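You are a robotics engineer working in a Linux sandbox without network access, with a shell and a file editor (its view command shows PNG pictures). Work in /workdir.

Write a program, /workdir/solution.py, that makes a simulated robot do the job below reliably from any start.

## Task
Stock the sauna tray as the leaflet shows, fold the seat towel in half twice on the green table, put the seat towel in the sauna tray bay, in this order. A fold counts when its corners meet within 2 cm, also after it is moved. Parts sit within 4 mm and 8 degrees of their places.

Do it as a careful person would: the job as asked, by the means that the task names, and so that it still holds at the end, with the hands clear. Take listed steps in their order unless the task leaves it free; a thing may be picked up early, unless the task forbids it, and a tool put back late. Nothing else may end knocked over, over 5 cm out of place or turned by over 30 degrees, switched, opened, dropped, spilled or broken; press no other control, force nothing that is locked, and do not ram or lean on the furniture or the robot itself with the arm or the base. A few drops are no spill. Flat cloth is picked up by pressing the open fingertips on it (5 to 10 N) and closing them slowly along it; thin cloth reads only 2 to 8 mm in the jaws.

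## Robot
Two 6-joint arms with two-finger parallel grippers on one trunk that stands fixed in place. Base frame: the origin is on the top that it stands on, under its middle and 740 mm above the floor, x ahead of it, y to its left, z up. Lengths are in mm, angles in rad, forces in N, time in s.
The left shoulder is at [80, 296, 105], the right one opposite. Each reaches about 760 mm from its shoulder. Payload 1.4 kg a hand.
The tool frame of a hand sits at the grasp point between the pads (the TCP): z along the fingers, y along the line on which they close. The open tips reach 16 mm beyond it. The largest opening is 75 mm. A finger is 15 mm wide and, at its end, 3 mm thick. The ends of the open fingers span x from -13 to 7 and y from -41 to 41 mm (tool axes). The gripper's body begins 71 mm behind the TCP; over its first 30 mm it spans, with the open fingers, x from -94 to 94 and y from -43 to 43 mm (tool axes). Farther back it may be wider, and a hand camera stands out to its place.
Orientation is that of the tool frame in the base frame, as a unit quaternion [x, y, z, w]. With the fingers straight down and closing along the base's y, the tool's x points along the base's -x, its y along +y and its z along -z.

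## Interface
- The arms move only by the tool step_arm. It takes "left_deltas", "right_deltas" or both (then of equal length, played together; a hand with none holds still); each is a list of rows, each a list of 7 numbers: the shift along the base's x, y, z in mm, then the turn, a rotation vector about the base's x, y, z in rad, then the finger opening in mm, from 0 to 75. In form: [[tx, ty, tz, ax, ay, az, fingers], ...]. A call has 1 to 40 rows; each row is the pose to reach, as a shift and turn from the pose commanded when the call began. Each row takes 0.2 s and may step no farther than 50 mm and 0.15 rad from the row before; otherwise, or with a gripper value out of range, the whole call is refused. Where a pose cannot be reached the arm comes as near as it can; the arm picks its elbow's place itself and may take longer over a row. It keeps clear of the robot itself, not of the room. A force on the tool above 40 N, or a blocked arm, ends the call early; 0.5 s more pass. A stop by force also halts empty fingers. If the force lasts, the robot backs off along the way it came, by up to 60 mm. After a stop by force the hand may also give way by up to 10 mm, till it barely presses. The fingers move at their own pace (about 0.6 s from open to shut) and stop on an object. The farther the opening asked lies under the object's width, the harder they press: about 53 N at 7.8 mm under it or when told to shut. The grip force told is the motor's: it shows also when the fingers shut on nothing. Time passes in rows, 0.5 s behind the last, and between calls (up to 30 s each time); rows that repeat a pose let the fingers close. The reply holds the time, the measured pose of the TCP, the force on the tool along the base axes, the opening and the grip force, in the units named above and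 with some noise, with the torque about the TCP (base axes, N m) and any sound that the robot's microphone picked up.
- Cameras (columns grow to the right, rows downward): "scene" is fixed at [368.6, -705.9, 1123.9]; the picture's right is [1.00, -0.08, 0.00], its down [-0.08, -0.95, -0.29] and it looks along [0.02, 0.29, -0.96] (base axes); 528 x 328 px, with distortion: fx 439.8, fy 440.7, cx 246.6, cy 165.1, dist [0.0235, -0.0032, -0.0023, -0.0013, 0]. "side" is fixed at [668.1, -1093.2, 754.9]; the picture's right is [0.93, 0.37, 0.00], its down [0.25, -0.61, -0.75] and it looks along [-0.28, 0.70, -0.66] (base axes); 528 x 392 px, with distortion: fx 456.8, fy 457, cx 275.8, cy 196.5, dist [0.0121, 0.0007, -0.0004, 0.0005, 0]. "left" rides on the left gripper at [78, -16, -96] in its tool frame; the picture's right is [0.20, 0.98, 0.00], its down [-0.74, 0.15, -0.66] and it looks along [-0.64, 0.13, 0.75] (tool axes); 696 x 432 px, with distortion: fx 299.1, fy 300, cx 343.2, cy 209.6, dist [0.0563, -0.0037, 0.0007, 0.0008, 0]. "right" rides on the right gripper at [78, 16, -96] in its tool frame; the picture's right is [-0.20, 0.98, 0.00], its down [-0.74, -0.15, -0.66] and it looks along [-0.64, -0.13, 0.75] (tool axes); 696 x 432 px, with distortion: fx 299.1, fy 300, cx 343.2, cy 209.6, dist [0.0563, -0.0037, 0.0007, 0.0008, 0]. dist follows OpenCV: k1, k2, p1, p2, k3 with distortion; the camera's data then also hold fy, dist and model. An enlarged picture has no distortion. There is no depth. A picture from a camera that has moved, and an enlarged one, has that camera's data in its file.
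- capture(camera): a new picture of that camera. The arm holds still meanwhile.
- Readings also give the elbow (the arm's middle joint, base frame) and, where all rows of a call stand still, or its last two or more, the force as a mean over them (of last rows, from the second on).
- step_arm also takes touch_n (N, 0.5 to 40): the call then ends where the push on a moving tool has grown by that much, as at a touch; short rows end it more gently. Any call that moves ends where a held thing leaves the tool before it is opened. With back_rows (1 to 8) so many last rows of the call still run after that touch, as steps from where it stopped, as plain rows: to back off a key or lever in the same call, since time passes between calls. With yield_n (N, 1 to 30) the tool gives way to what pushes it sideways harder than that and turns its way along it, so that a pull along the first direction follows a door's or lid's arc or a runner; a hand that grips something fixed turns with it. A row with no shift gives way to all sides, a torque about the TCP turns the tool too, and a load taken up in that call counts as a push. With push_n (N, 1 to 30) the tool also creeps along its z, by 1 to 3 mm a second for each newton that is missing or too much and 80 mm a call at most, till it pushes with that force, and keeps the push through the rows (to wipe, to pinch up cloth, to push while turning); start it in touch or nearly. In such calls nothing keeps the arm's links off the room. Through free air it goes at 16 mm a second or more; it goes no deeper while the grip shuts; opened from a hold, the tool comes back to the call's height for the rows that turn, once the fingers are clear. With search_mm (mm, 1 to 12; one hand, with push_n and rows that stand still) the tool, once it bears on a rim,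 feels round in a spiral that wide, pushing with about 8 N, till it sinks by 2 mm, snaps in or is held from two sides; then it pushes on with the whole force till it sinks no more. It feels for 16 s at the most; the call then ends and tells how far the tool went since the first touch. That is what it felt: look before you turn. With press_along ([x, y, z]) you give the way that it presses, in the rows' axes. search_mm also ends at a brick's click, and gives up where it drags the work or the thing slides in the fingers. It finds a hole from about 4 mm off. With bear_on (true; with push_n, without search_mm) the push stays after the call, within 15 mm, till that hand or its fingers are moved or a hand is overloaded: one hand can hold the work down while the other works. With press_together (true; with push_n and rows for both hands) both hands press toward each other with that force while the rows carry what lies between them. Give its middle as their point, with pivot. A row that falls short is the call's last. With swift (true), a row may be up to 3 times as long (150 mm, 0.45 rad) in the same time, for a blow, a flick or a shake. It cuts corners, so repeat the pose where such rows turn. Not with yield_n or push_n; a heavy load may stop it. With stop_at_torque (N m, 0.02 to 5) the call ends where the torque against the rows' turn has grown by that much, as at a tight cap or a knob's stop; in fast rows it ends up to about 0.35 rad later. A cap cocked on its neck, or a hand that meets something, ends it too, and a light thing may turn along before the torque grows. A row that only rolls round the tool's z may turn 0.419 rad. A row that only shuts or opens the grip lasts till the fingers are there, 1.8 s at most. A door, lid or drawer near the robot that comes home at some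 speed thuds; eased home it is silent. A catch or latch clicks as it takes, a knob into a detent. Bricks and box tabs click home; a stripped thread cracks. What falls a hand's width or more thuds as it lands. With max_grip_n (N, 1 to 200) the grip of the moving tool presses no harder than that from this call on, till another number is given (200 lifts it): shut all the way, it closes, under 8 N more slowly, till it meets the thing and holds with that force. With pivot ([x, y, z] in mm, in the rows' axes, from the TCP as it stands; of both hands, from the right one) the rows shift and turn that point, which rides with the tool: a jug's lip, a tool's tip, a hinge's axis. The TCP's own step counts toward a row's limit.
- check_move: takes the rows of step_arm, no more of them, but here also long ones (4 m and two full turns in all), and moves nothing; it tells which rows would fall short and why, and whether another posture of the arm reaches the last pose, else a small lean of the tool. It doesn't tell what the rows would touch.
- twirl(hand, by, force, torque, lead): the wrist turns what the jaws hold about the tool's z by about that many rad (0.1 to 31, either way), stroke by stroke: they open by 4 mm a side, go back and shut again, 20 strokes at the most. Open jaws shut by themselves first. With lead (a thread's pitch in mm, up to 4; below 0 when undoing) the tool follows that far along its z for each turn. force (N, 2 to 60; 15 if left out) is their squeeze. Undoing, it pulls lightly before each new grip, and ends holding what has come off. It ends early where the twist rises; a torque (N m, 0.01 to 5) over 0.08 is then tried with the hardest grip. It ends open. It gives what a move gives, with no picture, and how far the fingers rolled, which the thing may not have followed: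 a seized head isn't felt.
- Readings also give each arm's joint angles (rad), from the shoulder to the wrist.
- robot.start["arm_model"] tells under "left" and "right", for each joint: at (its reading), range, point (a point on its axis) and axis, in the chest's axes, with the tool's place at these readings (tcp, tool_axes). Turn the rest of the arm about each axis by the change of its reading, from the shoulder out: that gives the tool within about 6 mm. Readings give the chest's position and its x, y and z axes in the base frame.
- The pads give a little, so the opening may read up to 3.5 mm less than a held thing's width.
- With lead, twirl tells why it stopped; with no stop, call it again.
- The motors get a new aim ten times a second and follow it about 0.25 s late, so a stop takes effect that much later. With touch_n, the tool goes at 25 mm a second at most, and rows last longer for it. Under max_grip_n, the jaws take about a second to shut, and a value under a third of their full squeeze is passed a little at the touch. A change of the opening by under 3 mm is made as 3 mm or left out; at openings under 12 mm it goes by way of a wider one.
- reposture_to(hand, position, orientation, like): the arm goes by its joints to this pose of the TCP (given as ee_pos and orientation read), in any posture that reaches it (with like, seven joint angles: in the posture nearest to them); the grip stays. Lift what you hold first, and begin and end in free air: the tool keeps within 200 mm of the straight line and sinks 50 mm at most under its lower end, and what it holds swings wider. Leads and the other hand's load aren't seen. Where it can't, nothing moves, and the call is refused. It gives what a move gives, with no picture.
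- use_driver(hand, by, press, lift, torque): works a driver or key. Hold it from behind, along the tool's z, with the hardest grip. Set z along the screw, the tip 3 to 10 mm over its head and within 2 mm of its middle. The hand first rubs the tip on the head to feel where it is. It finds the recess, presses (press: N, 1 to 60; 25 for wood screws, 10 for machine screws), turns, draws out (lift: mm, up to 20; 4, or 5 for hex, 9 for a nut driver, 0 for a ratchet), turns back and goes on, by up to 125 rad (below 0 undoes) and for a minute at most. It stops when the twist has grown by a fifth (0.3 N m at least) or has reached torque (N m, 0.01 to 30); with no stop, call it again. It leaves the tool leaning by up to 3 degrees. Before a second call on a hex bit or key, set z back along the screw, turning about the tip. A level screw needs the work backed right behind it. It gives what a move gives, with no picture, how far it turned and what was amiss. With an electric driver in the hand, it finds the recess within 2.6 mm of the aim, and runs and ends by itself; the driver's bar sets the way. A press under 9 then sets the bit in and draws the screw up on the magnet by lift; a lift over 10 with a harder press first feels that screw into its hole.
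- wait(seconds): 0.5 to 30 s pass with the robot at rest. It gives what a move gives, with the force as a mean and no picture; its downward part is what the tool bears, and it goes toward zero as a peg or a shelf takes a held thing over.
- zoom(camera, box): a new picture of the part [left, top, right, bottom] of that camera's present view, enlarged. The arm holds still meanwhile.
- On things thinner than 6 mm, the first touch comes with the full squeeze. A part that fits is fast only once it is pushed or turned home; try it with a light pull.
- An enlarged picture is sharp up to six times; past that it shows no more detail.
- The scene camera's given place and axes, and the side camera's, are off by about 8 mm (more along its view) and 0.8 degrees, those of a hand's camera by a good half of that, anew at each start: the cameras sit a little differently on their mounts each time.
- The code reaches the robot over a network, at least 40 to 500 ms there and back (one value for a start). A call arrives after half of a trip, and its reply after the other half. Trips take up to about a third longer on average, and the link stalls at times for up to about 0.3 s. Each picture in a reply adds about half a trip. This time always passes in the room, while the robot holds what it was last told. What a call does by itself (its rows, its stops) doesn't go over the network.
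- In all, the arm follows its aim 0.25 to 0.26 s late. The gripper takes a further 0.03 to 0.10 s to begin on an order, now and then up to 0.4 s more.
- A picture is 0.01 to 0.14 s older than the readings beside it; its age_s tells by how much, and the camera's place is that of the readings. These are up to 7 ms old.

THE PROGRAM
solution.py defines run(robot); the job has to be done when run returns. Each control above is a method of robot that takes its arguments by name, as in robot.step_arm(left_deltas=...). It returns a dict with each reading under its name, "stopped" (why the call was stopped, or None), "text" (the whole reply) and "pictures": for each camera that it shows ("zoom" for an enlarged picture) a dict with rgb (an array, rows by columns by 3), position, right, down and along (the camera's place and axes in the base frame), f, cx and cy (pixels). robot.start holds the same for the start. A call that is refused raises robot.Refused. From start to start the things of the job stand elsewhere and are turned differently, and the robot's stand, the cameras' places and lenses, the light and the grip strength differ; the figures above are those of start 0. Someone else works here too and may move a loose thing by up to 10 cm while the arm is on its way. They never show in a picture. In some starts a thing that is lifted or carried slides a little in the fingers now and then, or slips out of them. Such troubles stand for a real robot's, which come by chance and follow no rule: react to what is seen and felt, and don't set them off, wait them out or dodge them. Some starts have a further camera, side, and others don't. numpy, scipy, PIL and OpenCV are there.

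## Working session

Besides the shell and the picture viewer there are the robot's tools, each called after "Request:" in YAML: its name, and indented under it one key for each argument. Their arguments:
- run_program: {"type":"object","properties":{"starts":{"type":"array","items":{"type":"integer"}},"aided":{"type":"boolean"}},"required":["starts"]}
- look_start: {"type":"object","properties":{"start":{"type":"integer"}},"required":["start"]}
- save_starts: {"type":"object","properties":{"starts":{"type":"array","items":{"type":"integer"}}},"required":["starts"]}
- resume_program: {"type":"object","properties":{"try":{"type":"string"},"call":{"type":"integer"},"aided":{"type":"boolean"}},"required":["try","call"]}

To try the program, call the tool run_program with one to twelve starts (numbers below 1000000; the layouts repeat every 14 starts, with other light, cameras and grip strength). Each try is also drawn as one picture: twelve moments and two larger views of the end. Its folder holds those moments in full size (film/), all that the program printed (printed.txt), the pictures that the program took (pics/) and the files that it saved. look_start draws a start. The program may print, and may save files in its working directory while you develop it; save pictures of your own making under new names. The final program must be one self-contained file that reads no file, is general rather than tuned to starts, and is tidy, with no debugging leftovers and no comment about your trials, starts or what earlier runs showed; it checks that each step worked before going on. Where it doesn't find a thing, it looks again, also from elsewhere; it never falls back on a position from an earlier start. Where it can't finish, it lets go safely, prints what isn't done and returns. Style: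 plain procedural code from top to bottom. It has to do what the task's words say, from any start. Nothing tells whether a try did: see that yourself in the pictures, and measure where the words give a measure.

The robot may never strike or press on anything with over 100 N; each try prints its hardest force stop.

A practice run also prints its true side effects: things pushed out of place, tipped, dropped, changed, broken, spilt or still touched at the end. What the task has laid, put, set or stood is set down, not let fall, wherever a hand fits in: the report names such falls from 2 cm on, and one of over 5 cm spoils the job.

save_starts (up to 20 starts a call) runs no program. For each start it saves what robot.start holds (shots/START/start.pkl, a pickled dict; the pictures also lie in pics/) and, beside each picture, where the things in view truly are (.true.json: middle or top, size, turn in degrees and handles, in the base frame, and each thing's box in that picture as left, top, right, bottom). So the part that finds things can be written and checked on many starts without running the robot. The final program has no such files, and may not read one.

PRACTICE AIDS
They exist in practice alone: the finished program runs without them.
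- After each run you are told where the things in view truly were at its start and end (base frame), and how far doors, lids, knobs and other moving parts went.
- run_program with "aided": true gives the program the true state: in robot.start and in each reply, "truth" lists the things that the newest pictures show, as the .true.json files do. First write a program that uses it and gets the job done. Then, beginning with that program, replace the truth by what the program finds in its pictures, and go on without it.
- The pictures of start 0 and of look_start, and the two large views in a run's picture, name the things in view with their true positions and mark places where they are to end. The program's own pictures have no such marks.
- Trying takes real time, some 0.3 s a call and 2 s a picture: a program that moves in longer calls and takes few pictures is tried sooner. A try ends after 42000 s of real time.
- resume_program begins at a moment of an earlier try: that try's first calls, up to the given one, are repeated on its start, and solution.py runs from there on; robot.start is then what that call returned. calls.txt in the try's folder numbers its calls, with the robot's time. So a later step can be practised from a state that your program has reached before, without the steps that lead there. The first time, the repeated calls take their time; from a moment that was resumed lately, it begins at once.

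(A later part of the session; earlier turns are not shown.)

```bash
cd /workdir && cat dev/src/92_spreading.py dev/src/15_body.py dev/src/50_planning.py
```

```text
# ---------------------------------------------------------------- spreading the towel

# Where over the desk the towel hangs, the left hand's heading there, and the rolls that a hand may take on the way.
HANG_X, HANG_Z, HANG_YAW = 75, 410, -1.05
ROLLS = np.linspace(-1.9, 1.9, 13)


def desk_place(job, hand):
    return (inv(job.desk) @ tool_now(job, hand))[:3, 3]


def half_span(job):
    return norm(desk_place(job, "left") - desk_place(job, "right")) / 2


def edge_frame(tips):
    """The frame on the table midway between the left and right hand's tips; x is square to the edge, ahead of the hands."""
    left, right = tips["left"].point, tips["right"].point
    return shift(*(left + right)[:2] / 2, 0) @ turn(2, heading(left - right) - np.pi / 2)


def corners_of(edge, frame, end):
    """For each hand, the outline's corner on its side, at the frame's near end (-1) or far end (1)."""
    return {hand: farthest(edge, frame[:3, :3] @ [end, -SIDE[hand], 0]) for hand in SIDE}


def span(tips):
    return norm(tips["left"].point - tips["right"].point)


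def unlike_hem(edge, tips, first, second):
    """How unlike a short edge of the towel the outline is, from one of its tips on to another."""
    steps = [(tip.index - first.index) % len(edge) for tip in (second, *tips)]
    return min(abs(2 * steps[0] - TOWEL_SIDES[0]) / 25, 2) + 0.8 * min(sum(0 < step < steps[0] for step in steps), 2)


def hoist_costs(job, places):
    """The ways to lift the towel from each hand's place to where it hangs, in steps at which the hands may roll.

    Gives each hand's poses by step and roll, and what the best way on costs by step and both hands' rolls.
    """
    flat = {hand: complex(*apply(inv(job.desk), place[None])[0, :2]) for hand, place in places.items()}
    middle, share = np.mean(list(flat.values())) + 1e-6, np.clip(np.arange(-2, 13) / 12, 0, 1)
    poses, own, bodies = {}, dict.fromkeys(SIDE, np.zeros((1, 1))), {hand: np.vstack(body_now(job, hand))[None, None] for hand in SIDE}
    for hand, place in places.items():
        offset = flat[hand] - middle
        way = middle + share * (HANG_X - middle) + offset * (-SIDE[hand] * 1j * min(abs(offset), 125) / offset) ** share
        points = apply(job.desk, np.c_[way.real, way.imag, np.linspace(place[2] + 35, HANG_Z, len(share))])[:, None]
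        yaws = heading(points - arm_foot(hand)) + ROLLS
        poses[hand] = tool_at(points, yaws, 0)
        room, bodies[hand] = own_clearance(job, hand, within_reach(job, hand, poses[hand]), 5, solids_but(job))
        astray = yaws - heading(job.desk[:3, 0]) + SIDE[hand] * HANG_YAW
        own[hand] = np.maximum(12 - room, 0) ** 2 + astray ** 2 * (0.1 + 100 * (share[:, None] == 1))
    bodies = [np.broadcast_to(body, (len(share), *body.shape[1:])) for body in bodies.values()]
    between = np.array([apart(left[:, None], right) for left, right in zip(*bodies)])
    costs = own["left"][:, :, None] + own["right"][:, None] + np.maximum(ARM_GAP + 16 - between, 0) ** 2
    for step in reversed(range(len(share) - 1)):
        costs[step] += cv2.erode(costs[step + 1], None)
    return poses, costs


def nearest_roll(poses, tool):
    return (poses[0, :, :3, 1] @ tool[:3, 1]).argmax()


def hoist(job, hands):
    """Lift the towel till it hangs from the hands, which roll on the way so as to keep apart."""
    poses, costs = hoist_costs(job, {hand: tool_now(job, hand)[:3, 3] for hand in hands})
    rolls = [[nearest_roll(poses[hand], tool_now(job, hand)) if hand in hands else 0 for hand in SIDE]]
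    cells = np.argwhere(costs[0] >= 0)
    for cost in costs[1:]:
        rolls.append(cells[np.where(abs(cells - rolls[-1]).max(1) < 2, cost.ravel(), np.inf).argmin()])
    draw(job, {hand: poses[hand][np.arange(len(costs)), roll] for hand, roll in zip(SIDE, np.transpose(rolls)) if hand in hands}, 30)


def pinches_in_reach(job, hand, edge, tips):
    """For each tip at or close to which the hand has room to pinch: the tip, what it is worth, and the ways to pinch it."""
    for tip in tips:
        for aside in (0, 14, -14, 24, -24):
            with suppress(Trouble):
                spot = corner_at(edge, (tip.index + aside) % len(edge))
                plans = plan_pinches(job, hand, spot, across(spot.inward), 31)
                if plans[0].score > 0:
                    yield tip, 0.3 * tip.merit - 0.02 * abs(aside) + job.rng.uniform(0, 0.3), plans
                    break


def best_together(job, lefts, rights):
    """The score of the best two of these pinches from which the hands can lift the towel, and the two."""
    poses, costs = hoist_costs(job, {plan.hand: plan.poses[-1, :3, 3] for plan in (lefts[0], rights[0])})
    rolls, bodies = [], []
    for hand, plans in zip(SIDE, (lefts, rights)):
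        rolls.append([nearest_roll(poses[hand], plan.poses[-1]) for plan in plans])
        tools = shift(0, 0, [0, 60 * (hand == "right")]) @ [plan.poses[[-1, 0]] for plan in plans]
        bodies.append(own_clearance(job, hand, joints_for(job, hand, tools), 40, [])[1].reshape(len(plans), -1, 4))
    cost = costs[0][np.ix_(*rolls)] + 3 * np.maximum(ARM_GAP + 16 - apart(bodies[0][:, None], bodies[1]), 0) ** 2
    scores = 0.07 * np.add.outer([plan.score for plan in lefts], [plan.score for plan in rights]) - cost / 200
    i, j = np.unravel_index(scores.argmax(), scores.shape)
    return scores[i, j], [lefts[i], rights[j]]


def choose_pinches(job, edge):
    """A pinch for each hand, most likely at the two ends of a short edge; or for one hand if no two can be made."""
    found, pairs = tips_of(edge), []
    options = {hand: list(pinches_in_reach(job, hand, edge, found[:8])) for hand in SIDE}
    choices = [(merit + 0.07 * plans[0].score - 5, plans[:1]) for hand in SIDE for _, merit, plans in options[hand]]
    for (left, left_merit, lefts), (right, right_merit, rights) in product(*options.values()):
        tips = {"left": lefts[0].tip, "right": rights[0].tip}
        askew = np.arccos(edge_frame(tips)[:3, 0] @ job.desk[:3, 0])
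        unlike = min(unlike_hem(edge, found, left, right), unlike_hem(edge, found, right, left))
        if span(tips) > 170 and askew < 2:
            pairs.append((left_merit + right_merit - 0.2 * askew - unlike, lefts, rights))
    for merit, lefts, rights in sorted(pairs, key=lambda pair: -pair[0])[:8]:
        score, plans = best_together(job, lefts, rights)
        choices.append((merit + score, plans))
    if not choices:
        raise Trouble("the towel lies out of reach")
    return max(choices, key=lambda choice: choice[0])[1]


def stretch(job):
    """Part the hands till the cloth that hangs from them holds them back. Gives half their distance."""
    lags = []
    while half_span(job) < 250 and (len(lags) < 2 or lags[-1] < 7):
        wanted = half_span(job) + 14
        sweep(job, both_hands([(HANG_X, wanted, HANG_Z, HANG_YAW, 0)]), 8)
        lags.append(wanted - half_span(job))
    sweep(job, both_hands([(HANG_X, half_span(job) - sum(lags[-2:]) - 6, HANG_Z, HANG_YAW, 0)]))
    return half_span(job)


def lay_out(job, hands):
    """Let the towel hang from the hands, and draw it away from the robot so that its lower part trails on the table.

    The length for which there is no room goes into a pleat, and the held edge comes to lie flat beyond that.
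    If it is longer than a short edge, it is laid aside, so that the towel's right edge can be taken next.
    """
    hoist(job, hands)
    half = min(stretch(job), 175) if len(hands) == 2 else 0
    stops = [(HANG_X, 385, 0), (190, 335, 0), (275, 285, 0), (285, 200, 0.1), (220, 90, 0.2), (235, 50, 0.3), (290, 34, 0.3)]
    ways = both_hands([(x, half, z, HANG_YAW, tilt) for x, z, tilt in stops])
    if 2 * half > TOWEL_SIDES[0]:
        ways["left"][3:, :2] = [(240, 200), (170, 220), (140, 225), (130, 230)]
        ways["right"][3:, :2] = [(275, -90), (255, 20), (250, 45), (250, 60)]
    sweep(job, {hand: ways[hand] for hand in hands})
    let_down(job, {hand: job.desk[:3, :3] @ [-1, SIDE[hand], 0] for hand in hands})


def free_hands(job, lifted=45):
    """Lay out what the hands have lifted of the towel so high, with one hand if both can't; let go, and park the arms."""
    hands = sorted((hand for hand in SIDE if tool_now(job, hand)[2, 3] > lifted), key=lambda hand: gap(job, hand))
    for count in (2, 1, 0, 0):
        hands = [hand for hand in hands if holds_cloth(job, hand)][:count]
        for step, hand in product((release, park), SIDE):
            job.arms[hand].sheets = 1
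            if hand not in hands:
                with suppress(Trouble):
                    step(job, hand)
        if hands:
            with suppress(Trouble):
                lay_out(job, hands)


def spread(job):
    """Lay the towel out till a short edge lies straight, with both its corners flat, towards the robot. Gives the corners."""
    for attempt in range(7):
        for edge in islice(towel_outlines(job), 2):
            corners = corners_of(edge, job.desk, -1)
            hem = inv(job.desk) @ edge_frame(corners)
            if (attempt and all(corner.square and corner.runs.min() > 50 for corner in corners.values())
                    and abs(span(corners) - TOWEL_SIDES[0]) < 18 and hem[0, 0] > 0.9 and hem[0, 3] < 160):
                return corners
        try:
            plans = choose_pinches(job, edge)
            for plan in plans:
                take_tip(job, plan.hand, plan.tip, plan.yaw)
            lay_out(job, [plan.hand for plan in plans])
        except Trouble as trouble:
            print(f"Trying again: {trouble}.")
            free_hands(job, 0)
    raise Trouble("the towel would not lie flat")


def spheres(start, end, count):
    """Rows of centre and radius along a line."""
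    return np.linspace(start, end, count, dtype=float)


def moved(T, balls):
    centres = apply(T, balls[:, :3])
    return np.concatenate([centres, np.broadcast_to(balls[:, 3:], centres.shape[:-1] + (1,))], -1)


def hand_spheres(hand, opening):
    """The convex pieces of a hand in its tool frame, each as rows of centre and radius."""
    slices = [(14, -8, 2, 3), (4, -16, 3, 3), (-8, -27, 5, 4), (-22, -39, 7, 4), (-38, -56, 10, 4), (-55, -82, 13, 4)]
    finger = [spheres((7 - r, opening / 2 + r, z, r), (back + r, opening / 2 + r, z, r), n) for z, back, r, n in slices]
    fingers = [np.vstack(rows) * [1, side, 1, 1] for side in (-1, 1) for rows in (finger[:4], finger[3:])]
    rail = np.c_[grid(np.linspace(-82, -7, 4), np.linspace(-31, 31, 4), [-82]), np.full(16, 15)]
    motor = np.vstack([spheres((-44, 0, -112, 32), (-44, 0, -170, 38), 4), spheres((-80, -14, -108, 17), (-80, 14, -108, 17), 2)])
    camera = np.array([[86, 17 * SIDE[hand], -110, 20.0]])
    return fingers + [rail, motor, camera, spheres((-10, 0, -125, 8), (75, 14 * SIDE[hand], -122, 8), 7)]


# Upper arm, forearm and wrist in their own frames, and the foot that they stand on.
LINK_SPHERES = [np.vstack([[0, 0, 0, 54], np.c_[grid([0], [-14, 14], np.linspace(38, UPPER_ARM, 7)), np.full(14, 33)]]),
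                np.vstack([spheres((0, 0, 0, 45), (60, 0, 60, 42), 3), spheres((100, 0, 60, 38), (245, 0, 60, 40), 5)]),
                np.vstack([spheres((0, 0, 0, 40), (65, 0, -WRIST_DROP, 40), 4), [[25, 0, -WRIST_DROP, 38]]])]
FOOT_SPHERES = spheres((0, 0, -75, 55), (0, 0, 0, 55), 3)


# ---------------------------------------------------------------- keeping clear

# The robot lets its arms come no closer to each other than this.
ARM_GAP = 17


def solid(pose, size, radius=0.0):
    """A box with rounded upright edges that stands on the pose."""
    return SimpleNamespace(inverse=inv(pose @ shift(0, 0, size[2] / 2)).astype(np.float32),
                           half=np.float32(size) / 2, radius=np.float32(radius))


def part_solid(name, pose):
    part = PARTS[name]
    return solid(pose, part.size, part.size[0] / 2 if part.round else 2)


def pocket_pose(job, name):
    return job.tray @ shift(*PARTS[name].pocket, TRAY_FLOOR)


def tray_solids(job):
    """The block with the pockets and the three walls of the bay."""
    width, depth, top = TRAY_SIZE
    wall, block = (width - BAY_SIZE[0]) / 2, depth / 2 + BAY_MIDDLE[1] - BAY_SIZE[1] / 2
    boxes = [(0, (block - depth) / 2, width, block), (0, (depth - wall) / 2, width, wall),
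             ((width - wall) / 2, 0, wall, depth), ((wall - width) / 2, 0, wall, depth)]
    return [solid(job.tray @ shift(x, y, 0), (*size, top)) for x, y, *size in boxes]


def ground(job, points):
    """The height of table, bay or pocket block under the points."""
    flat = (points[..., :2] - job.tray[:2, 3]) @ job.tray[:2, :2]
    in_bay = (abs(flat - BAY_MIDDLE) < np.array(BAY_SIZE) / 2).all(-1)
    return np.where(in_bay, TRAY_FLOOR, TRAY_SIZE[2] * (abs(flat) < np.array(TRAY_SIZE[:2]) / 2).all(-1))


def solids_but(job, *names):
    """The room, the tray, the towel and the parts, without the named ones. A lost part may be in its pocket."""
    lying = [name for name in PARTS if not job.load or name != job.load.name]
    things = {name: part_solid(name, job.poses.get(name, pocket_pose(job, name))) for name in lying}
    things.update(job.fixtures, towel=job.towel)
    return [thing for name, thing in things.items() if thing and name not in names] + tray_solids(job)


def distance(balls, solids):
    """How far each set of spheres stays from the solids."""
    centres = balls[..., :3].reshape(-1, 3).astype(np.float32)
    nearest = np.full(len(centres), 200, np.float32)
    for thing in solids:
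        x, y, z = abs(thing.inverse[:3, :3] @ centres.T + thing.inverse[:3, 3:]) - thing.half[:, None]
        x, y = x + thing.radius, y + thing.radius
        flat = np.sqrt(np.maximum(x, 0) ** 2 + np.maximum(y, 0) ** 2) + np.minimum(np.maximum(x, y), 0) - thing.radius
        outside = np.sqrt(np.maximum(flat, 0) ** 2 + np.maximum(z, 0) ** 2)
        nearest = np.minimum(nearest, outside + np.minimum(np.maximum(flat, z), 0))
    return (nearest.reshape(balls.shape[:-1]) - balls[..., 3]).min(-1)


def apart(balls, others):
    """How far each set of spheres stays from another."""
    balls, others = np.float32(balls), np.float32(others)
    a, b = balls[..., :3], others[..., :3]
    squares = (a ** 2).sum(-1)[..., None] + (b ** 2).sum(-1)[..., None, :] - 2 * a @ np.swapaxes(b, -1, -2)
    return (np.sqrt(np.maximum(squares, 0)) - balls[..., 3:] - others[..., None, :, 3]).min((-1, -2))


def own_clearance(job, hand, q, opening, solids, load=None):
    """How far the arm and its load (spheres in the tool's frame) stay from solids and itself; and all its spheres."""
    upper, fore, wrist, tool = true_links(job, hand, np.nan_to_num(q))
    fingers = moved(tool, np.vstack(hand_spheres(hand, opening) + ([] if load is None else [load])))
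    base = moved(upper, LINK_SPHERES[0])
    arm = np.concatenate([fingers, moved(fore, LINK_SPHERES[1]), moved(wrist, LINK_SPHERES[2])], -2)
    return np.min([distance(arm, solids), 2 * distance(base[..., 1:, :], solids),
                   apart(fingers, base[..., LINK_SPHERES[0][:, 2] < 180, :]) - 2,
                   apart(fingers, moved(shift(*arm_foot(hand)), FOOT_SPHERES)) + 3,
                   400 * joint_room(q)], 0), np.concatenate([arm, base], -2)


def clearance(job, hand, q, opening, solids, load=None):
    """How far the arm and its load stay from everything, in each posture."""
    other, rooms = np.vstack(body_now(job, OTHER[hand])[4:]), []
    for block in np.array_split(q.reshape(-1, 6), q.size // 3000 + 1):
        room, whole = own_clearance(job, hand, block, opening, solids, load)
        floor = np.minimum(ground(job, whole[:, 0]), TRAY_FLOOR)
        bulk = whole[:, (whole[:1, :, 3] > 14).any(0) | (np.arange(whole.shape[1]) % 7 == 0)]
        rooms.append(np.min([room, (whole[..., 2] - whole[..., 3]).min(-1) + 6 - floor, apart(bulk, other) - ARM_GAP], 0))
    return np.concatenate(rooms).reshape(q.shape[:-1])


def stations(path):
    """Postures along a joint path, closer together near its ends, and about how far the tool has gone at each."""
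    along = 350 * np.r_[0, np.cumsum(norm(np.diff(path, axis=0) * [1, 1, 1, 0.7, 0.7, 0.4], axis=1))] + np.linspace(0, 1, len(path))
    near = np.minimum([0, 4, 10, 19, 32], along[-1] * np.arange(5) / 26)
    at = np.r_[near, np.linspace(near[-1], along[-1] - near[-1], 22)[1:-1], along[-1] - near[::-1]]
    return np.c_[np.stack([np.interp(at, along, joint) for joint in path.T], 1), at]


def route(job, hand, start, goal, opening, solids, load=None):
    """A joint path that bends round whatever stands between two postures."""
    share = np.linspace(0, 1, 41)
    line = start + np.sin(share[:, None] * np.pi / 2) ** 2 * (goal - start)
    bends = np.sin(np.pi * np.outer(share, [1, 2, 3]))
    ends = clearance(job, hand, line[[0, -1]], opening, solids, load)
    if ends[1] < -3:
        raise Trouble(f"no room for the {hand} arm at its goal")
    rng, best = np.random.default_rng(0), np.zeros((3, 6))
    for attempt, spread in enumerate([0, 0.06, 0.12, 0.08, 0.04, 0.03] + [0.3, 0.15, 0.08, 0.04] * 5):
        weights = best * rng.uniform(0.7, 1, (50 if spread else 1, 1, 1))
        weights += spread * rng.normal(size=weights.shape) * [[1], [0.5], [0.3]]
        weights[0] = best
        paths = np.array([stations(path) for path in line + bends @ weights])
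        paths, gone = paths[..., :6], paths[..., 6]
        wanted = np.minimum(np.minimum(ends[0] + 0.25 * gone, ends[1] + 0.25 * (gone[:, -1:] - gone)), 28)
        room = clearance(job, hand, paths, opening, solids, load)
        lack = np.maximum(wanted - room, 0) + 3 * np.maximum(np.minimum(wanted, 8) - room, 0)
        tool = true_links(job, hand, paths)[3][..., :3, 3]
        risk = np.maximum(tool[..., 2] - 320, 0) / 10 + (0 if load is None else np.maximum(40 - on_table(job, tool), 0) / 5)
        i = ((lack ** 2 + risk ** 2).sum(1) + 300 * (weights ** 2).sum((1, 2))).argmin()
        best, enough = weights[i], 25 if attempt == 0 else 6 if attempt == 25 else 16
        if (attempt == 0 or attempt % 4 == 1 < attempt) and (room[i] > np.minimum(wanted[i] - 4, enough)).all():
            if clearance(job, hand, paced({hand: paths[i]}, 8)[hand], opening, solids, load).min() > min(*ends, 8) - 2.5:
                return paths[i]
    raise Trouble(f"no free way for the {hand} arm")


def travel(job, hand, goal, opening=None, load=None):
    """Take the arm to a posture; an opening is made on the way."""
    wide = max(gap(job, hand), opening or 0)
    path = route(job, hand, joints_now(job, hand), goal, wide, solids_but(job), load)
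    follow(job, {hand: path}, 33, None if opening is None else {hand: opening})


def outlook(cameras, points):
    """How well hand cameras see the points: all of them past the shut fingers, and from steeply above."""
    x, y, z = np.moveaxis(apply(inv(cameras), points), -1, 0)
    free = np.minimum.reduce([1.05 * z - abs(x), y + 0.66 * z, np.maximum(abs(x) - 0.12 * z, 0) - 0.1 * z - y])
    seen = np.minimum(free / 60, 0.3)
    return seen.mean(1) + seen.min(1) + unit(cameras[:, None, :3, 3] - points)[..., 2].mean(1)


def viewpoints(job, hand, point, near, far, spread=None):
    """Postures in which the hand is well clear and its camera sees a point past the fingers.

    With points that are spread round it, only those that overlook them well are given, the best first.
    """
    low, high, count = [-0.7, -0.6, -1.1, near, -0.3, -0.5], [0.7, 1.0, 1.1, far, 0.3, -0.2], 2500
    if spread is not None:
        low, high, count = [-0.7, -0.6, -1.9, near, -0.65, -0.45], [0.7, 1.2, 1.9, far, 0.65, -0.1], 20000
    yaw, tilt, roll, reach, column, row = np.random.default_rng(1).uniform(low, high, (count, 6)).T
    tools = tool_at(np.zeros((count, 3)), heading(point - arm_foot(hand)) + yaw, tilt, roll)
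    sight_line = reach[:, None] * unit(np.c_[column, row, np.ones(count)])
    tools[:, :3, 3] = point - apply(tools @ mount(job, hand), sight_line[:, None])[:, 0]
    q = joints_for(job, hand, tools)
    usable = (joint_room(q) > 0.1) & (q[:, 1] > -0.6) & (tools[:, 2, 3] > 140)
    q = q[usable]
    if spread is not None:
        q = q[np.argsort(-outlook(tools[usable] @ mount(job, hand), spread))[:600]]
    room = clearance(job, hand, q, 75, solids_but(job))
    q = q[room > np.clip(room.max(initial=0) - 8, 10, 35)]
    if not len(q):
        raise Trouble(f"the {hand} camera can't get a view")
    return q


def nearest(postures, q):
    return postures[abs(postures - q).max(1).argmin()]
```

```bash
cd /workdir && cat dev/hooks.py dev/xlib.py dev/build.sh dev/load.py dev/t80.py; cat dev/src/40_arms.py
```

```text
# ================= dev hooks
import pickle as _pk, time as _tm, traceback as _tb, functools as _ft
_NAMES={'pumice stone':'pumice stone','nail brush':'nail brush','soap':'tar soap bar','sand timer':'sauna sand timer','tar bottle':'tar shampoo bottle','birch bottle':'birch scent bottle','honey bottle':'sauna honey bottle','lotion bottle':'lotion bottle'}
_D=SimpleNamespace(calls=[],events=[],truth={},fresh={},job=None,t=0,lines=[],states={})
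def _f(x,n=1): return ' '.join(('%%.%df'%n)%v for v in np.ravel(x))
def _log(*a):
    s='%d t%.0f '%(len(_D.calls),_D.t)+' '.join(map(str,a)); _D.lines.append(s)
def _trim():
    try:
        import ctypes; ctypes.CDLL(None).malloc_trim(0)
    except Exception: pass
class _Robot:
    def __init__(s,robot): s.robot=robot; s.start=robot.start; s.Refused=robot.Refused
    def __getattr__(s,name):
        def call(**kw):
            _trim()
            r=getattr(s.robot,name)(**kw)
            keep={k:v for k,v in r.items() if k!='pictures'}
            keep['pictures']={c:{k:v for k,v in p.items() if k!='rgb'} for c,p in (r.get('pictures') or {}).items()}
            _D.calls.append((name,kw,keep)); _D.t=r.get('t',_D.t)
            if r.get('truth') is not None and r.get('pictures'):
                _D.fresh={t['name']:t for t in r['truth']}; _D.truth.update(_D.fresh)
            if name=='step_arm':
                opts={k:v for k,v in kw.items() if 'deltas' not in k and k!='press_along'}
                for h in SIDE:
                    if h+'_deltas' in kw:
                        _log('  step',h[0],len(kw[h+'_deltas']),'d',_f(kw[h+'_deltas'][-1][:3]),'at',_f(r[h+'_ee_pos'],0),'F',_f(r[h+'_force'],0),'gap',r[h+'_finger_gap'],r[h+'_grasp_force'],opts or '',(r['stopped'] or '')[:90])
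            return r
        return call
def _name(thing): return 'tray' if thing is TRAY else 'leaflet' if thing is LEAFLET else [n for n,p in PARTS.items() if p is thing][0]
def _wrap(name,after=None,before=None):
    f=globals()[name]
    def g(*a,**k):
        if before: before(*a,**k)
        r=f(*a,**k)
        if after: after(r,*a,**k)
        return r
    globals()[name]=g
def _after_look(v,job,camera,points=None): v.call=len(_D.calls); v.camera=camera; _D.events.append(('look',v.call,camera,v.pose.copy(),v.scale,np.packbits(v.hidden)))
def _after_locate(r,view,thing,expected,doubt):
    n=_name(thing); t=_D.fresh.get(_NAMES.get(n,'sauna tray' if n=='tray' else '')); err=''
    if t: err='err '+_f(middle_of(thing,r.pose)-t['centre'])
    d=to_vector(inv(expected)@r.pose)
    _D.events.append(('locate',view.call,n,expected,doubt,r,np.packbits(view.hidden),view.floor))
    _log('  locate',view.call,view.camera,n,'col %.2f share %.2f'%(r.colour,r.share),'moved',_f(d[:3]),'|',_f(np.degrees(d[3:])),err)
_wrap('look',_after_look); _wrap('locate',_after_locate)
_wrap('fit_edges',lambda r,view,thing,*a: setattr(_D,'share',r[2]))
def _after_fit(r,job,s,hand='right'): _log(' fit','share %.2f'%_D.share,hand,r[1],len(s),_f(np.degrees(job.arms[hand].errors[:6])),'|',_f(job.arms[hand].errors[6:12]),'tray',_f(r[0][:2,3]))
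_wrap('fit_arm',_after_fit)
def _after_plan(p,job,name):
    G=p.grasp; _log('PLAN',p.name,'pocket' if p.pocket else 'relay','%.0f t%d h%d w%d'%(p.score,np.degrees(np.arctan2(-G[2,0],-G[2,2])),G[2,3],p.width))
_wrap('plan_step',_after_plan)
def _after_tray(r,job):
    _D.events.append(('tray',len(_D.calls),r)); name=job.load and job.load.name
    if name: _log(' tray',_f((r-job.tray)[:3,3]),'foot',_f((inv(r@shift(*PARTS[name].pocket,30))@load_pose(job))[:3,3]),'tilt',_f(np.degrees(to_vector(inv(r)@load_pose(job))[3:])))
_wrap('see_tray',_after_tray)
def _before_held(job,*a,**k): _D.held=job.load.held.copy()
def _after_held(view,job,*a,**k):
    view=SimpleNamespace(call=len(_D.calls))
    name=job.load.name; pose=load_pose(job); t=_D.fresh.get(_NAMES[name]); d=to_vector(job.load.held@inv(_D.held))
    _D.events.append(('locate',view.call,name,tool_now(job,'right')@_D.held,None,SimpleNamespace(pose=pose)))
    _log('  held',view.call,name,'moved',_f(d[:3]),'|',_f(np.degrees(d[3:])),'err',_f(middle_of(PARTS[name],pose)-t['centre']) if t else '')
_wrap('see_load',_after_held,_before_held)
_D.tip=None
def _before_tip(job,seat,side): _D.tip=job.tray@seat; _D.trace=[]; _D.held0=job.load.held.copy()
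def _after_tip(r,job,seat,side):
    _log('TIP',job.load.name,_f(side[:2]),'depth %.1f'%r,'dz %.1f'%((load_pose(job)-tool_now(job,'right')@_D.held0)[2,3]),'|'.join(_D.trace[-4:])); _D.tip=None
_wrap('tip_in',_after_tip,_before_tip)
def _after_play(r,job,*a,**k):
    if _D.tip is not None and job.load: _D.trace.append(_f((inv(_D.tip)@load_pose(job))[:3,3]*[1,1,-1]+[0,0,25],0)+' F%.0f'%job.reading['right_force'][2]+('*' if r else ''))
_wrap('play',_after_play)
_wrap('seat_merits',lambda r,job,view,name:_log('seated',name,_f(r,2)))
_print=print
def print(*a): _log('SAY',*a); _print(*a)
def _snap(label):
    def f(job,*a,**k):
        _log(label.upper(),*[x for x in a if isinstance(x,str)])
        _D.states[len(_D.calls),label]=_pk.dumps({k:v for k,v in vars(job).items() if k not in('robot','cameras','reading')})
    return f
for _n in ('survey','calibrate','stock','look_over','take','set_down','insert','let_go','find_parts','recover'): _wrap(_n,before=_snap(_n))
_wrap('match_arms',lambda r,job,s:_log('match',r,_f(np.degrees(job.arms['left'].errors[:6])),'|',_f(job.arms['left'].errors[6:12])))
def _towel():
    t=_D.fresh.get('seat towel')
    return 'TRUE '+' | '.join(_f(c,0) for c in t['own_corners'])+' open %s'%t.get('lies_open') if t and 'own_corners' in t else ''
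def _after_outline(edge,job,views,*a):
    hand=' '.join('%s%d'%(v.camera[0],v.call) for v in views)
    _D.events.append(('outline',len(_D.calls),edge)); _log(' outline',hand,len(edge),_towel())
_wrap('towel_outline',_after_outline)
def _after_corner(c,edge,*a):
    _D.events.append(('corner',len(_D.calls),c)); t=_D.fresh.get('seat towel'); err=''
    if t and 'own_corners' in t:
        d=c.point-np.array(t['own_corners']); i=norm(d,axis=1).argmin(); err='true#%d err %s'%(i,_f(d[i]))
    _log(' corner',_f(c.point[:2],0),'square' if c.square else 'BLUNT','%.0f'%np.degrees(np.arccos(c.edges[0]@c.edges[1])),'runs',c.runs,err)
_wrap('farthest',_after_corner); _wrap('tips_of',lambda r,e:[_after_corner(c,e) for c in r[:6]])
def _peek(job,label='',at=(290,-20,0),size=330):
    look(job,'scene',grid([at[0]-size,at[0]+size],[at[1]-size,at[1]+size],[0])); _log('PEEK',label,_towel())
for _n in ('pinch','release','take_tip','place_frames','spread','stretch','lay_out','let_down','first_fold','second_fold','inspect_fold','stow','fold_towel','prepare_desk','free_hands'):
    if _n in globals(): _wrap(_n,before=_snap(_n))
_wrap('pinch',lambda r,job,p:_log('PINCHED',p.hand,gap(job,p.hand),_f((tool_now(job,p.hand)-p.poses[-1])[:3,3]),'yaw %.0f'%np.degrees(heading(p.poses[-1][:3,1])-np.pi/2),'lean %.0f'%np.degrees(np.arccos(min(1,-p.poses[-1][2,2])))))
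_wrap('begin',lambda job,robot: setattr(_D,'job',job))
def _resume(robot,folder,n):
    rec=_pk.load(open('/workdir/runs/'+folder+'/rec.pkl','rb'))
    key=[k for k in rec['states'] if k[0]<=n][-1]
    job=SimpleNamespace(**_pk.loads(rec['states'][key])); job.robot=robot; _D.job=job
    _D.calls+=[('old',{},{'pictures':{}})]*n; _D.states[n,'resume']=rec['states'][key]
    job.cameras={c:make_view(robot.capture(camera=c)['pictures'][c]) for c in ('scene','left','right')}
    job.reading=robot.wait(seconds=0.5)
    for h in SIDE: job.arms[h].opening=0 if job.reading[h+'_grasp_force']>10 else min(75,job.reading[h+'_finger_gap'])
    return job
_run0=run
def run(robot):
    t0=_tm.process_time()
    try: globals().get("_main",_run0)(_Robot(robot))
    except Exception:
        _log('CRASH',' < '.join(l.strip().replace('File "solution.py", line ','') for l in _tb.format_exc().split('\n')[::-1] if l and (', line' in l or l[0]!=' ') and ' in g' not in l)); _print(_tb.format_exc().strip().split('\n')[-1])
    _log('END cpu %.0f rss %d'%(_tm.process_time()-t0,__import__('resource').getrusage(0).ru_maxrss/1024),len(_D.job.stocked)); _print(_D.lines[-1])
    open('log.txt','w').write('\n'.join(_D.lines)+'\n')
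    _pk.dump({'start':{k:v for k,v in robot.start.items() if k!='pictures'},'calls':_D.calls,'events':_D.events,'states':_D.states},open('rec.pkl','wb'))


def _zoom(job,hand): look(job,hand,tool_now(job,hand)[:3,3]+grid([-55,55],[-55,55],[-25,10]))
def _aided(): return 'seat towel' in _D.truth
def _near(job,h,label):
    _zoom(job,h); t=_D.fresh.get('seat towel')
    if t:
        c=apply(inv(tool_now(job,h)),np.array(t['own_corners'])); i=np.where(norm(c,axis=1)<70)[0]
        _log(label,h,i,' | '.join(_f(x,0) for x in c[i]),'gap',gap(job,h))
def _grips(job,*a):
    if holds_cloth(job,'right'): _near(job,'right','GRIP')
_wrap('let_down',before=_grips)
_wrap('pinch',lambda r,job,p:_near(job,p.hand,'TOOK'))
def _report(job,label,frame):
    t=_D.fresh.get('seat towel')
    if not t: return
    C=np.array(t['own_corners']); c=(C-C.mean(0))@frame[:3,:3]; c[:,2]=C[:,2]; c=c[np.argsort(c[:,2])]
    if label=='fold1':
        c=c[np.argsort(c[:,0])]; _log('STACK',label,'top-bottom near',_f((c[1]-c[0])*np.sign(c[1,2]-c[0,2]),0),'far',_f((c[3]-c[2])*np.sign(c[3,2]-c[2,2]),0))
    else: _log('STACK',label,' | '.join(_f(x,0) for x in c),'max %.0f'%norm(c[:,None,:2]-c[:,:2],axis=2).max())
def _after_inspect(r,job):
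    layers=2*job.folds
    near,far=r; _log('SIDES',_f([norm(far[h].point-near[h].point) for h in SIDE]+[span(near),span(far)],0)); _report(job,'fold%d'%(layers//2),job.bench)
    if layers==4: _peek(job,at=(390,-100,0),size=130)
_wrap('inspect_fold',_after_inspect)
def _after_stow(job,*a): _peek(job,at=(540,-460,0),size=180); _report(job,'bay',job.tray)
_wrap('check_bay',before=_after_stow)
_wrap('choose_pinches',lambda r,job,e:_log('CHOSE',{p.hand:_f(p.tip.point[:2],0) for p in r}))
_wrap('closer_look',lambda r,*a:(_log('CLOSER'),_after_corner(r,None)))
_wrap('stretch',lambda r,job:_log('STRETCH %.0f'%(2*r)))

_persist=persist
def persist(job,step,tries): return _persist(job,step,min(tries,4))
#!/bin/sh
# build.sh [extra files]: sources + hooks + extras -> solution.py
cd /workdir; cat dev/src/*.py dev/hooks.py "$@" > solution.py; python -c "import ast;ast.parse(open('solution.py').read())"
import glob,pickle,sys,json,time
sys.path.insert(0,'/workdir/dev')
for _f in sorted(glob.glob('/workdir/dev/src/*.py')): exec(compile(open(_f).read(),_f,'exec'))
from mont import mont
np.set_printoptions(precision=2,suppress=True,linewidth=170)
NAMES={'pumice stone':'pumice stone','nail brush':'nail brush','soap':'tar soap bar','sand timer':'sauna sand timer','tar bottle':'tar shampoo bottle','birch bottle':'birch scent bottle','honey bottle':'sauna honey bottle','lotion bottle':'lotion bottle'}
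TRUE_TRAY=shift(502,-502,0)@turn(2,-np.pi/4)
def true_pose(t):
    return shift(*t['centre'])@turn(2,np.radians(t['yaw']))@turn(0,-np.radians(t['tilt']))@shift(0,0,-t['size'][2]/2)
def bgr(v): return np.clip(v.rgb[:,:,::-1],0,255).astype(np.uint8).copy()
def dots(im,u,c=(0,0,255),r=1):
    for p in np.reshape(u,(-1,2)):
        if abs(p).max()<5000: cv2.circle(im,(int(p[0]*16),int(p[1]*16)),r*12,c,-1,cv2.LINE_AA,4)
def pic(r): return list(r['pictures'].values())[0]
DATA=sorted(glob.glob('/workdir/runs/009_*/log.pkl'))
def truth_job(s):
    S=pickle.load(open(f'/workdir/shots/{s}/start.pkl','rb'));tr={}
    for f in glob.glob(f'/workdir/shots/{s}/**/*.true.json',recursive=True):
        d=json.load(open(f));tr.update({t['name']:t for t in (d if isinstance(d,list) else d['things'])})
    job=SimpleNamespace(reading=S,arms={},poses={},fixtures={},tray=TRUE_TRAY,rng=np.random.default_rng(0),truth=tr)
    for h in SIDE: job.arms[h]=SimpleNamespace(errors=np.zeros(15),mount=inv(links(h,joints_now(job,h))[3])@make_view(S['pictures'][h]).pose,opening=75.)
    job.fixtures.update(trunk=solid(np.eye(4),(110,110,110),55),mast=solid(np.eye(4),(60,60,2000),30))
    for hand in SIDE: job.fixtures[hand + " foot"] = solid(shift(*arm_foot(hand)[:2], 0), (72, 230, 68))
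    job.fixtures['wall']=solid(shift(332,332,-100)@turn(2,-np.pi/4)@shift(0,200,0),(4000,400,2000))
    lf=tr.get('leaflet',{'centre':[730,-230],'yaw':-45});job.leaflet=shift(*lf['centre'][:2],0)@turn(2,np.radians(lf['yaw']))@shift(0,-96.5,0)@turn(0,LEAFLET_LEAN)
    job.fixtures['leaflet']=solid(job.leaflet@shift(0,40,-30),LEAFLET.size+[0,80,30])
    job.stocked=[];job.barred=[];job.hints=[];job.load=None;job.towel=solid(shift(*tr['seat towel']['centre'][:2],0),(190,190,55),95)
    job.table=apply(shift(375,-191,0)@turn(2,-np.pi/4),np.array([[-640,-340,0],[640,-340,0],[640,340,0],[-640,340,0.]]))[:,:2]
    for n in PARTS:
        if NAMES[n] in tr: job.poses[n]=true_pose(tr[NAMES[n]])
    return job
class Replay:
    """Gives the recorded replies of a try in order."""
    class Refused(Exception): pass
    def __init__(s,folder,at=0):
        s.folder='/workdir/runs/'+folder; s.rec=pickle.load(open(s.folder+'/rec.pkl','rb')); s.start=s.rec['start']; s.i=at
        s.files={int(f.split('/')[-1].split('_')[0]):f for f in glob.glob(s.folder+'/pics/*.png')}
        mine=[i+1 for i,c in enumerate(s.rec['calls']) if c[2]['pictures']]
        s.file=dict(zip(mine,[s.files[k] for k in sorted(s.files) if k>0][-len(mine):]))
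        s.looks={e[1]:e for e in s.rec['events'] if e[0]=='look'}
    def reply(s,n):
        r=dict(s.rec['calls'][n-1][2]); r['pictures']={c:dict(p,rgb=cv2.imread(s.file[n])[:,:,::-1]) for c,p in r['pictures'].items()}
        return r
    def __getattr__(s,name):
        def call(**kw):
            s.i+=1
            if s.i>len(s.rec['calls']) or s.rec['calls'][s.i-1][0]!=name: raise EOFError((s.i,name))
            return s.reply(s.i)
        return call
    def view(s,n):
        v=make_view(pic(s.reply(n))); e=s.looks[n]; v.pose=e[3]; v.scale=e[4]; v.call=n; v.camera=e[2]
        v.hidden=np.unpackbits(e[5])[:v.hidden.size].reshape(v.hidden.shape); return v
    def truth(s,n): return {t['name']:t for t in s.rec['calls'][n-1][2].get('truth') or []}
    def job(s,n):
        """The job as last saved at or before call n, with the readings of call n."""
        key=[k for k in s.rec['states'] if k[0]<=n][-1]
        job=SimpleNamespace(**pickle.loads(s.rec['states'][key])); job.robot=s; s.i=n
        job.reading=([s.start]+[c[2] for c in s.rec['calls'][:n] if 'left_ee_pos' in c[2]])[-1]
        for hand in SIDE: job.fixtures[hand + " foot"] = solid(shift(*arm_foot(hand)[:2], 0), (72, 230, 68))
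        k=min(s.file); job.cameras={c:make_view(pic(s.reply(i+k))) for i,c in enumerate(('scene','left','right'))}
        return job
    def overlay(s,n):
        v=s.view(n); im=bgr(v)
        for e in s.rec['events']:
            if e[0]=='locate' and e[1]==n:
                th={'tray':TRAY,'leaflet':LEAFLET,**PARTS}[e[2]]
                dots(im,project(v,apply(e[3],outline(v,th,e[3])[::3,:3])),(255,255,0))
                dots(im,project(v,apply(e[5].pose,outline(v,th,e[5].pose)[:,:3])),(0,0,255))
            if e[0]=='tray' and e[1]==n: dots(im,project(v,apply(e[2],TRAY.edges[:,:3])),(0,255,0))
        cv2.drawContours(im,cv2.findContours(v.hidden,cv2.RETR_LIST,cv2.CHAIN_APPROX_NONE)[0],-1,(255,0,255),1)
        return im
def draw_solids(im,v,job):
    for t in solids_but(job):
        P=project(v,apply(inv(t.inverse),grid([-1,1],[-1,1],[-1,1])*np.minimum(t.half,[900,900,3000])))
        if t.half[2]>500: P=project(v,apply(inv(t.inverse),grid([-1,1],[-1,1],[0,1])*[min(t.half[0],600),t.half[1],100]-[0,0,inv(t.inverse)[2,3]]))
        cv2.polylines(im,[cv2.convexHull(np.int32(np.clip(P,-3000,3000)))],True,(0,255,255),1)
    cv2.polylines(im,[np.int32(project(v,np.c_[job.table,np.zeros(len(job.table))]))],True,(255,128,0),1)
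    return im
exec(open('/workdir/dev/load.py').read())
import re
for run in ('065_start112','065_start116','065_start121','065_start122','065_start123','065_start118'):
    R=Replay(run)
    for i,(name,kw,r) in enumerate(R.rec['calls']):
        t=r.get('text','')
        if name=='step_arm' and re.search('short|near|blocked|could not|limit',t):
            job=R.job(i+1)
            b={h:np.vstack(body_now(job,h)) for h in SIDE}
            D=norm(b['left'][:,None,:3]-b['right'][:,:3],axis=2)-b['left'][:,None,3]-b['right'][:,3]
            a,c=np.unravel_index(D.argmin(),D.shape)
            names=['f','f','f','f','rail','motor','cam','bracket','upper','fore','wrist','foot']
            cum=np.cumsum([len(p) for p in body_now(job,'left')])
            print(run,i+1,[l[:260] for l in t.split('\n') if re.search('short|near|blocked|could not|limit',l)],'%.0f'%D.min(),names[np.searchsorted(cum,a,'right')],names[np.searchsorted(cum,c,'right')])


# ---------------------------------------------------------------- the real arms and their cameras

class Trouble(Exception):
    """A step did not work."""


# An arm's errors: offsets of its six joints, a shift of its foot, and shift and turn of its camera on the mount.
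ERROR_SPREAD = np.r_[[0.012] * 3, [0.04] * 3, [4] * 3, 4, 4, 7, [0.008] * 3]
MID_POSTURE = np.array([-0.2, 0.07, 1.73, 1.34, 1.57, -0.2])


def foot_shift(hand, errors):
    """The foot's shift, reckoned so that the joints' offsets leave the tool in place in the middle of its reach."""
    drift = links(hand, MID_POSTURE + errors[:6])[3] - links(hand, MID_POSTURE)[3]
    return shift(*errors[6:9] - drift[:3, 3])


def true_links(job, hand, q):
    errors = job.arms[hand].errors
    return foot_shift(hand, errors) @ np.array(links(hand, q + errors[:6]))


def joints_for(job, hand, T):
    """The joint readings at which the tool truly has this pose."""
    errors = job.arms[hand].errors
    return inverse_kinematics(hand, inv(foot_shift(hand, errors)) @ T) - errors[:6]


def joints_now(job, hand):
    return np.delete(job.reading[hand + "_joint angles"], 2)


def tool_now(job, hand):
    return true_links(job, hand, joints_now(job, hand))[3]


def mount(job, hand):
    return job.arms[hand].mount @ to_pose(job.arms[hand].errors[9:])


def gap(job, hand):
    return job.reading[hand + "_finger_gap"]


def holding(job):
    """Whether the right hand's opening still fits the part that it took."""
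    return job.load is not None and job.load.width - 6 < gap(job, "right") < job.load.width + 3


def body_now(job, hand):
    """The convex pieces of an arm as it stands."""
    *arm, tool = true_links(job, hand, joints_now(job, hand))
    pieces = [moved(T, balls) for T, balls in zip(arm, LINK_SPHERES)] + [moved(shift(*arm_foot(hand)), FOOT_SPHERES)]
    return [moved(tool, balls) for balls in hand_spheres(hand, gap(job, hand))] + pieces


def play(job, paths, openings=None, **options):
    """Run paths of joint readings, one row for each posture. Gives why they were stopped, if they were."""
    count = len(next(iter(paths.values())))
    for first in range(0, count, 20):
        rows = {}
        for hand, path in paths.items():
            start, poses = links(hand, joints_now(job, hand))[3], links(hand, path[first:first + 20])[3]
            fingers = np.broadcast_to((openings or {}).get(hand, job.arms[hand].opening), count)[first:first + 20]
            rows[hand] = np.c_[poses[:, :3, 3] - start[:3, 3], to_vector(poses @ inv(start))[:, 3:], fingers]
            job.arms[hand].opening = fingers[-1]
        lead = int(max(max(norm(row[0, :3]) / 48, norm(row[0, 3:6]) / 0.14) for row in rows.values()))
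        ramp = np.c_[np.outer(np.arange(1, lead + 1) / (lead + 1), np.ones(6)), np.ones(lead)]
        deltas = {hand + "_deltas": np.vstack([ramp * row[0], row]).tolist() for hand, row in rows.items()}
        try:
            job.reading = job.robot.step_arm(**deltas, **options)
        except job.robot.Refused as refusal:
            raise Trouble(f"the robot refused a move ({refusal})") from None
        if job.load and not holding(job):
            raise Trouble(f"the {job.load.name} slipped in the fingers")
        if job.reading["stopped"]:
            return job.reading["stopped"]
    return None


def paced(paths, step):
    """The paths in as many even rows as it takes for no tool to go faster than step in a row."""
    length = 0
    for hand, path in paths.items():
        poses = links(hand, path)[3]
        moves = to_vector(inv(poses[:-1]) @ poses[1:])
        turns = np.maximum(norm(moves[:, 3:], axis=1), 0.7 * abs(np.diff(path, axis=0)).max(1))
        length = np.maximum(length, np.maximum(norm(moves[:, :3], axis=1), 320 * turns) + 1e-6)
    along = np.r_[0, np.cumsum(length)]
    at = np.linspace(0, along[-1], int(along[-1] / step) + 2)[1:]
    return {hand: np.stack([np.interp(at, along, joint) for joint in path.T], 1) for hand, path in paths.items()}


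def reachable(job, hand, poses):
    """The joint path through these tool poses."""
    path = joints_for(job, hand, poses)
    if np.maximum(joint_room(path), joint_room(path + [0, 0, 0.2, 0, 0, 0])).min() < -0.02:
        raise Trouble(f"the {hand} hand can't reach along its way")
    return path


def straight(job, hand, *goals):
    """The joint path that takes the tool along straight lines through these poses."""
    corners = [tool_now(job, hand), *goals]
    return reachable(job, hand, np.vstack([blend(a, b, 12) for a, b in zip(corners, corners[1:])]))


def follow(job, paths, step=30, openings=None):
    """Go along joint paths on which nothing should be met."""
    stopped = play(job, paced(paths, step), openings)
    if stopped:
        raise Trouble(f"the arm {stopped.split(';')[0]}")
    for hand, path in paths.items():
        if norm((true_links(job, hand, path[-1])[3] - tool_now(job, hand))[:3, 3]) > 30:
            raise Trouble(f"the {hand} arm fell short of its goal")


def settle(job, hand, goal, tolerance=0.8, tries=4):
    """Make up for the joints' friction till the tool stands at the goal."""
    for _ in range(tries):
        error = to_vector(inv(goal) @ tool_now(job, hand))
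        if max(norm(error[:3]), 80 * norm(error[3:])) < tolerance:
            break
        follow(job, {hand: straight(job, hand, goal)}, 15)


def set_fingers(job, hand, openings, **options):
    openings = np.atleast_1d(openings)
    return play(job, {hand: np.tile(joints_now(job, hand), (len(openings), 1))}, {hand: openings}, **options)


def look(job, camera, points=None):
    """A view from a camera, enlarged on the points if there are any, with its true pose and the robot masked out."""
    whole = job.cameras[camera]
    if points is None:
        view = make_view(job.robot.capture(camera=camera)["pictures"][camera], whole.green, 0.13)
    else:
        whole.pose = job.scene_pose if camera == "scene" else tool_now(job, camera) @ mount(job, camera)
        pixels = np.clip(project(whole, points), 0, whole.size)
        half = whole.size / 2 * np.clip((np.ptp(pixels, axis=0) / whole.size).max(), 1 / 6, 1)
        middle = np.clip((pixels.min(0) + pixels.max(0)) / 2, half, whole.size - half)
        box = np.clip(np.r_[middle - half, middle + half], 0, np.tile(whole.size, 2)).tolist()
        view = make_view(job.robot.zoom(camera=camera, box=box)["pictures"]["zoom"], whole.green, 0.13)
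    view.pose = job.scene_pose if camera == "scene" else tool_now(job, camera) @ mount(job, camera)
    if points is not None:
        view.scale = view.lens[0, 0] / norm(np.mean(points, 0) - view.pose[:3, 3])
    directions = unit(grid(*[(-1, 0, 1)] * 3))
    for hand in SIDE:
        pieces = body_now(job, hand)
        for balls in pieces[:5] if hand == camera else pieces:
            margin = 1.5 if hand == camera else 10
            hide(view, (balls[:, None, :3] + (balls[:, None, 3:] + margin) * directions).reshape(-1, 3))
    return view
```

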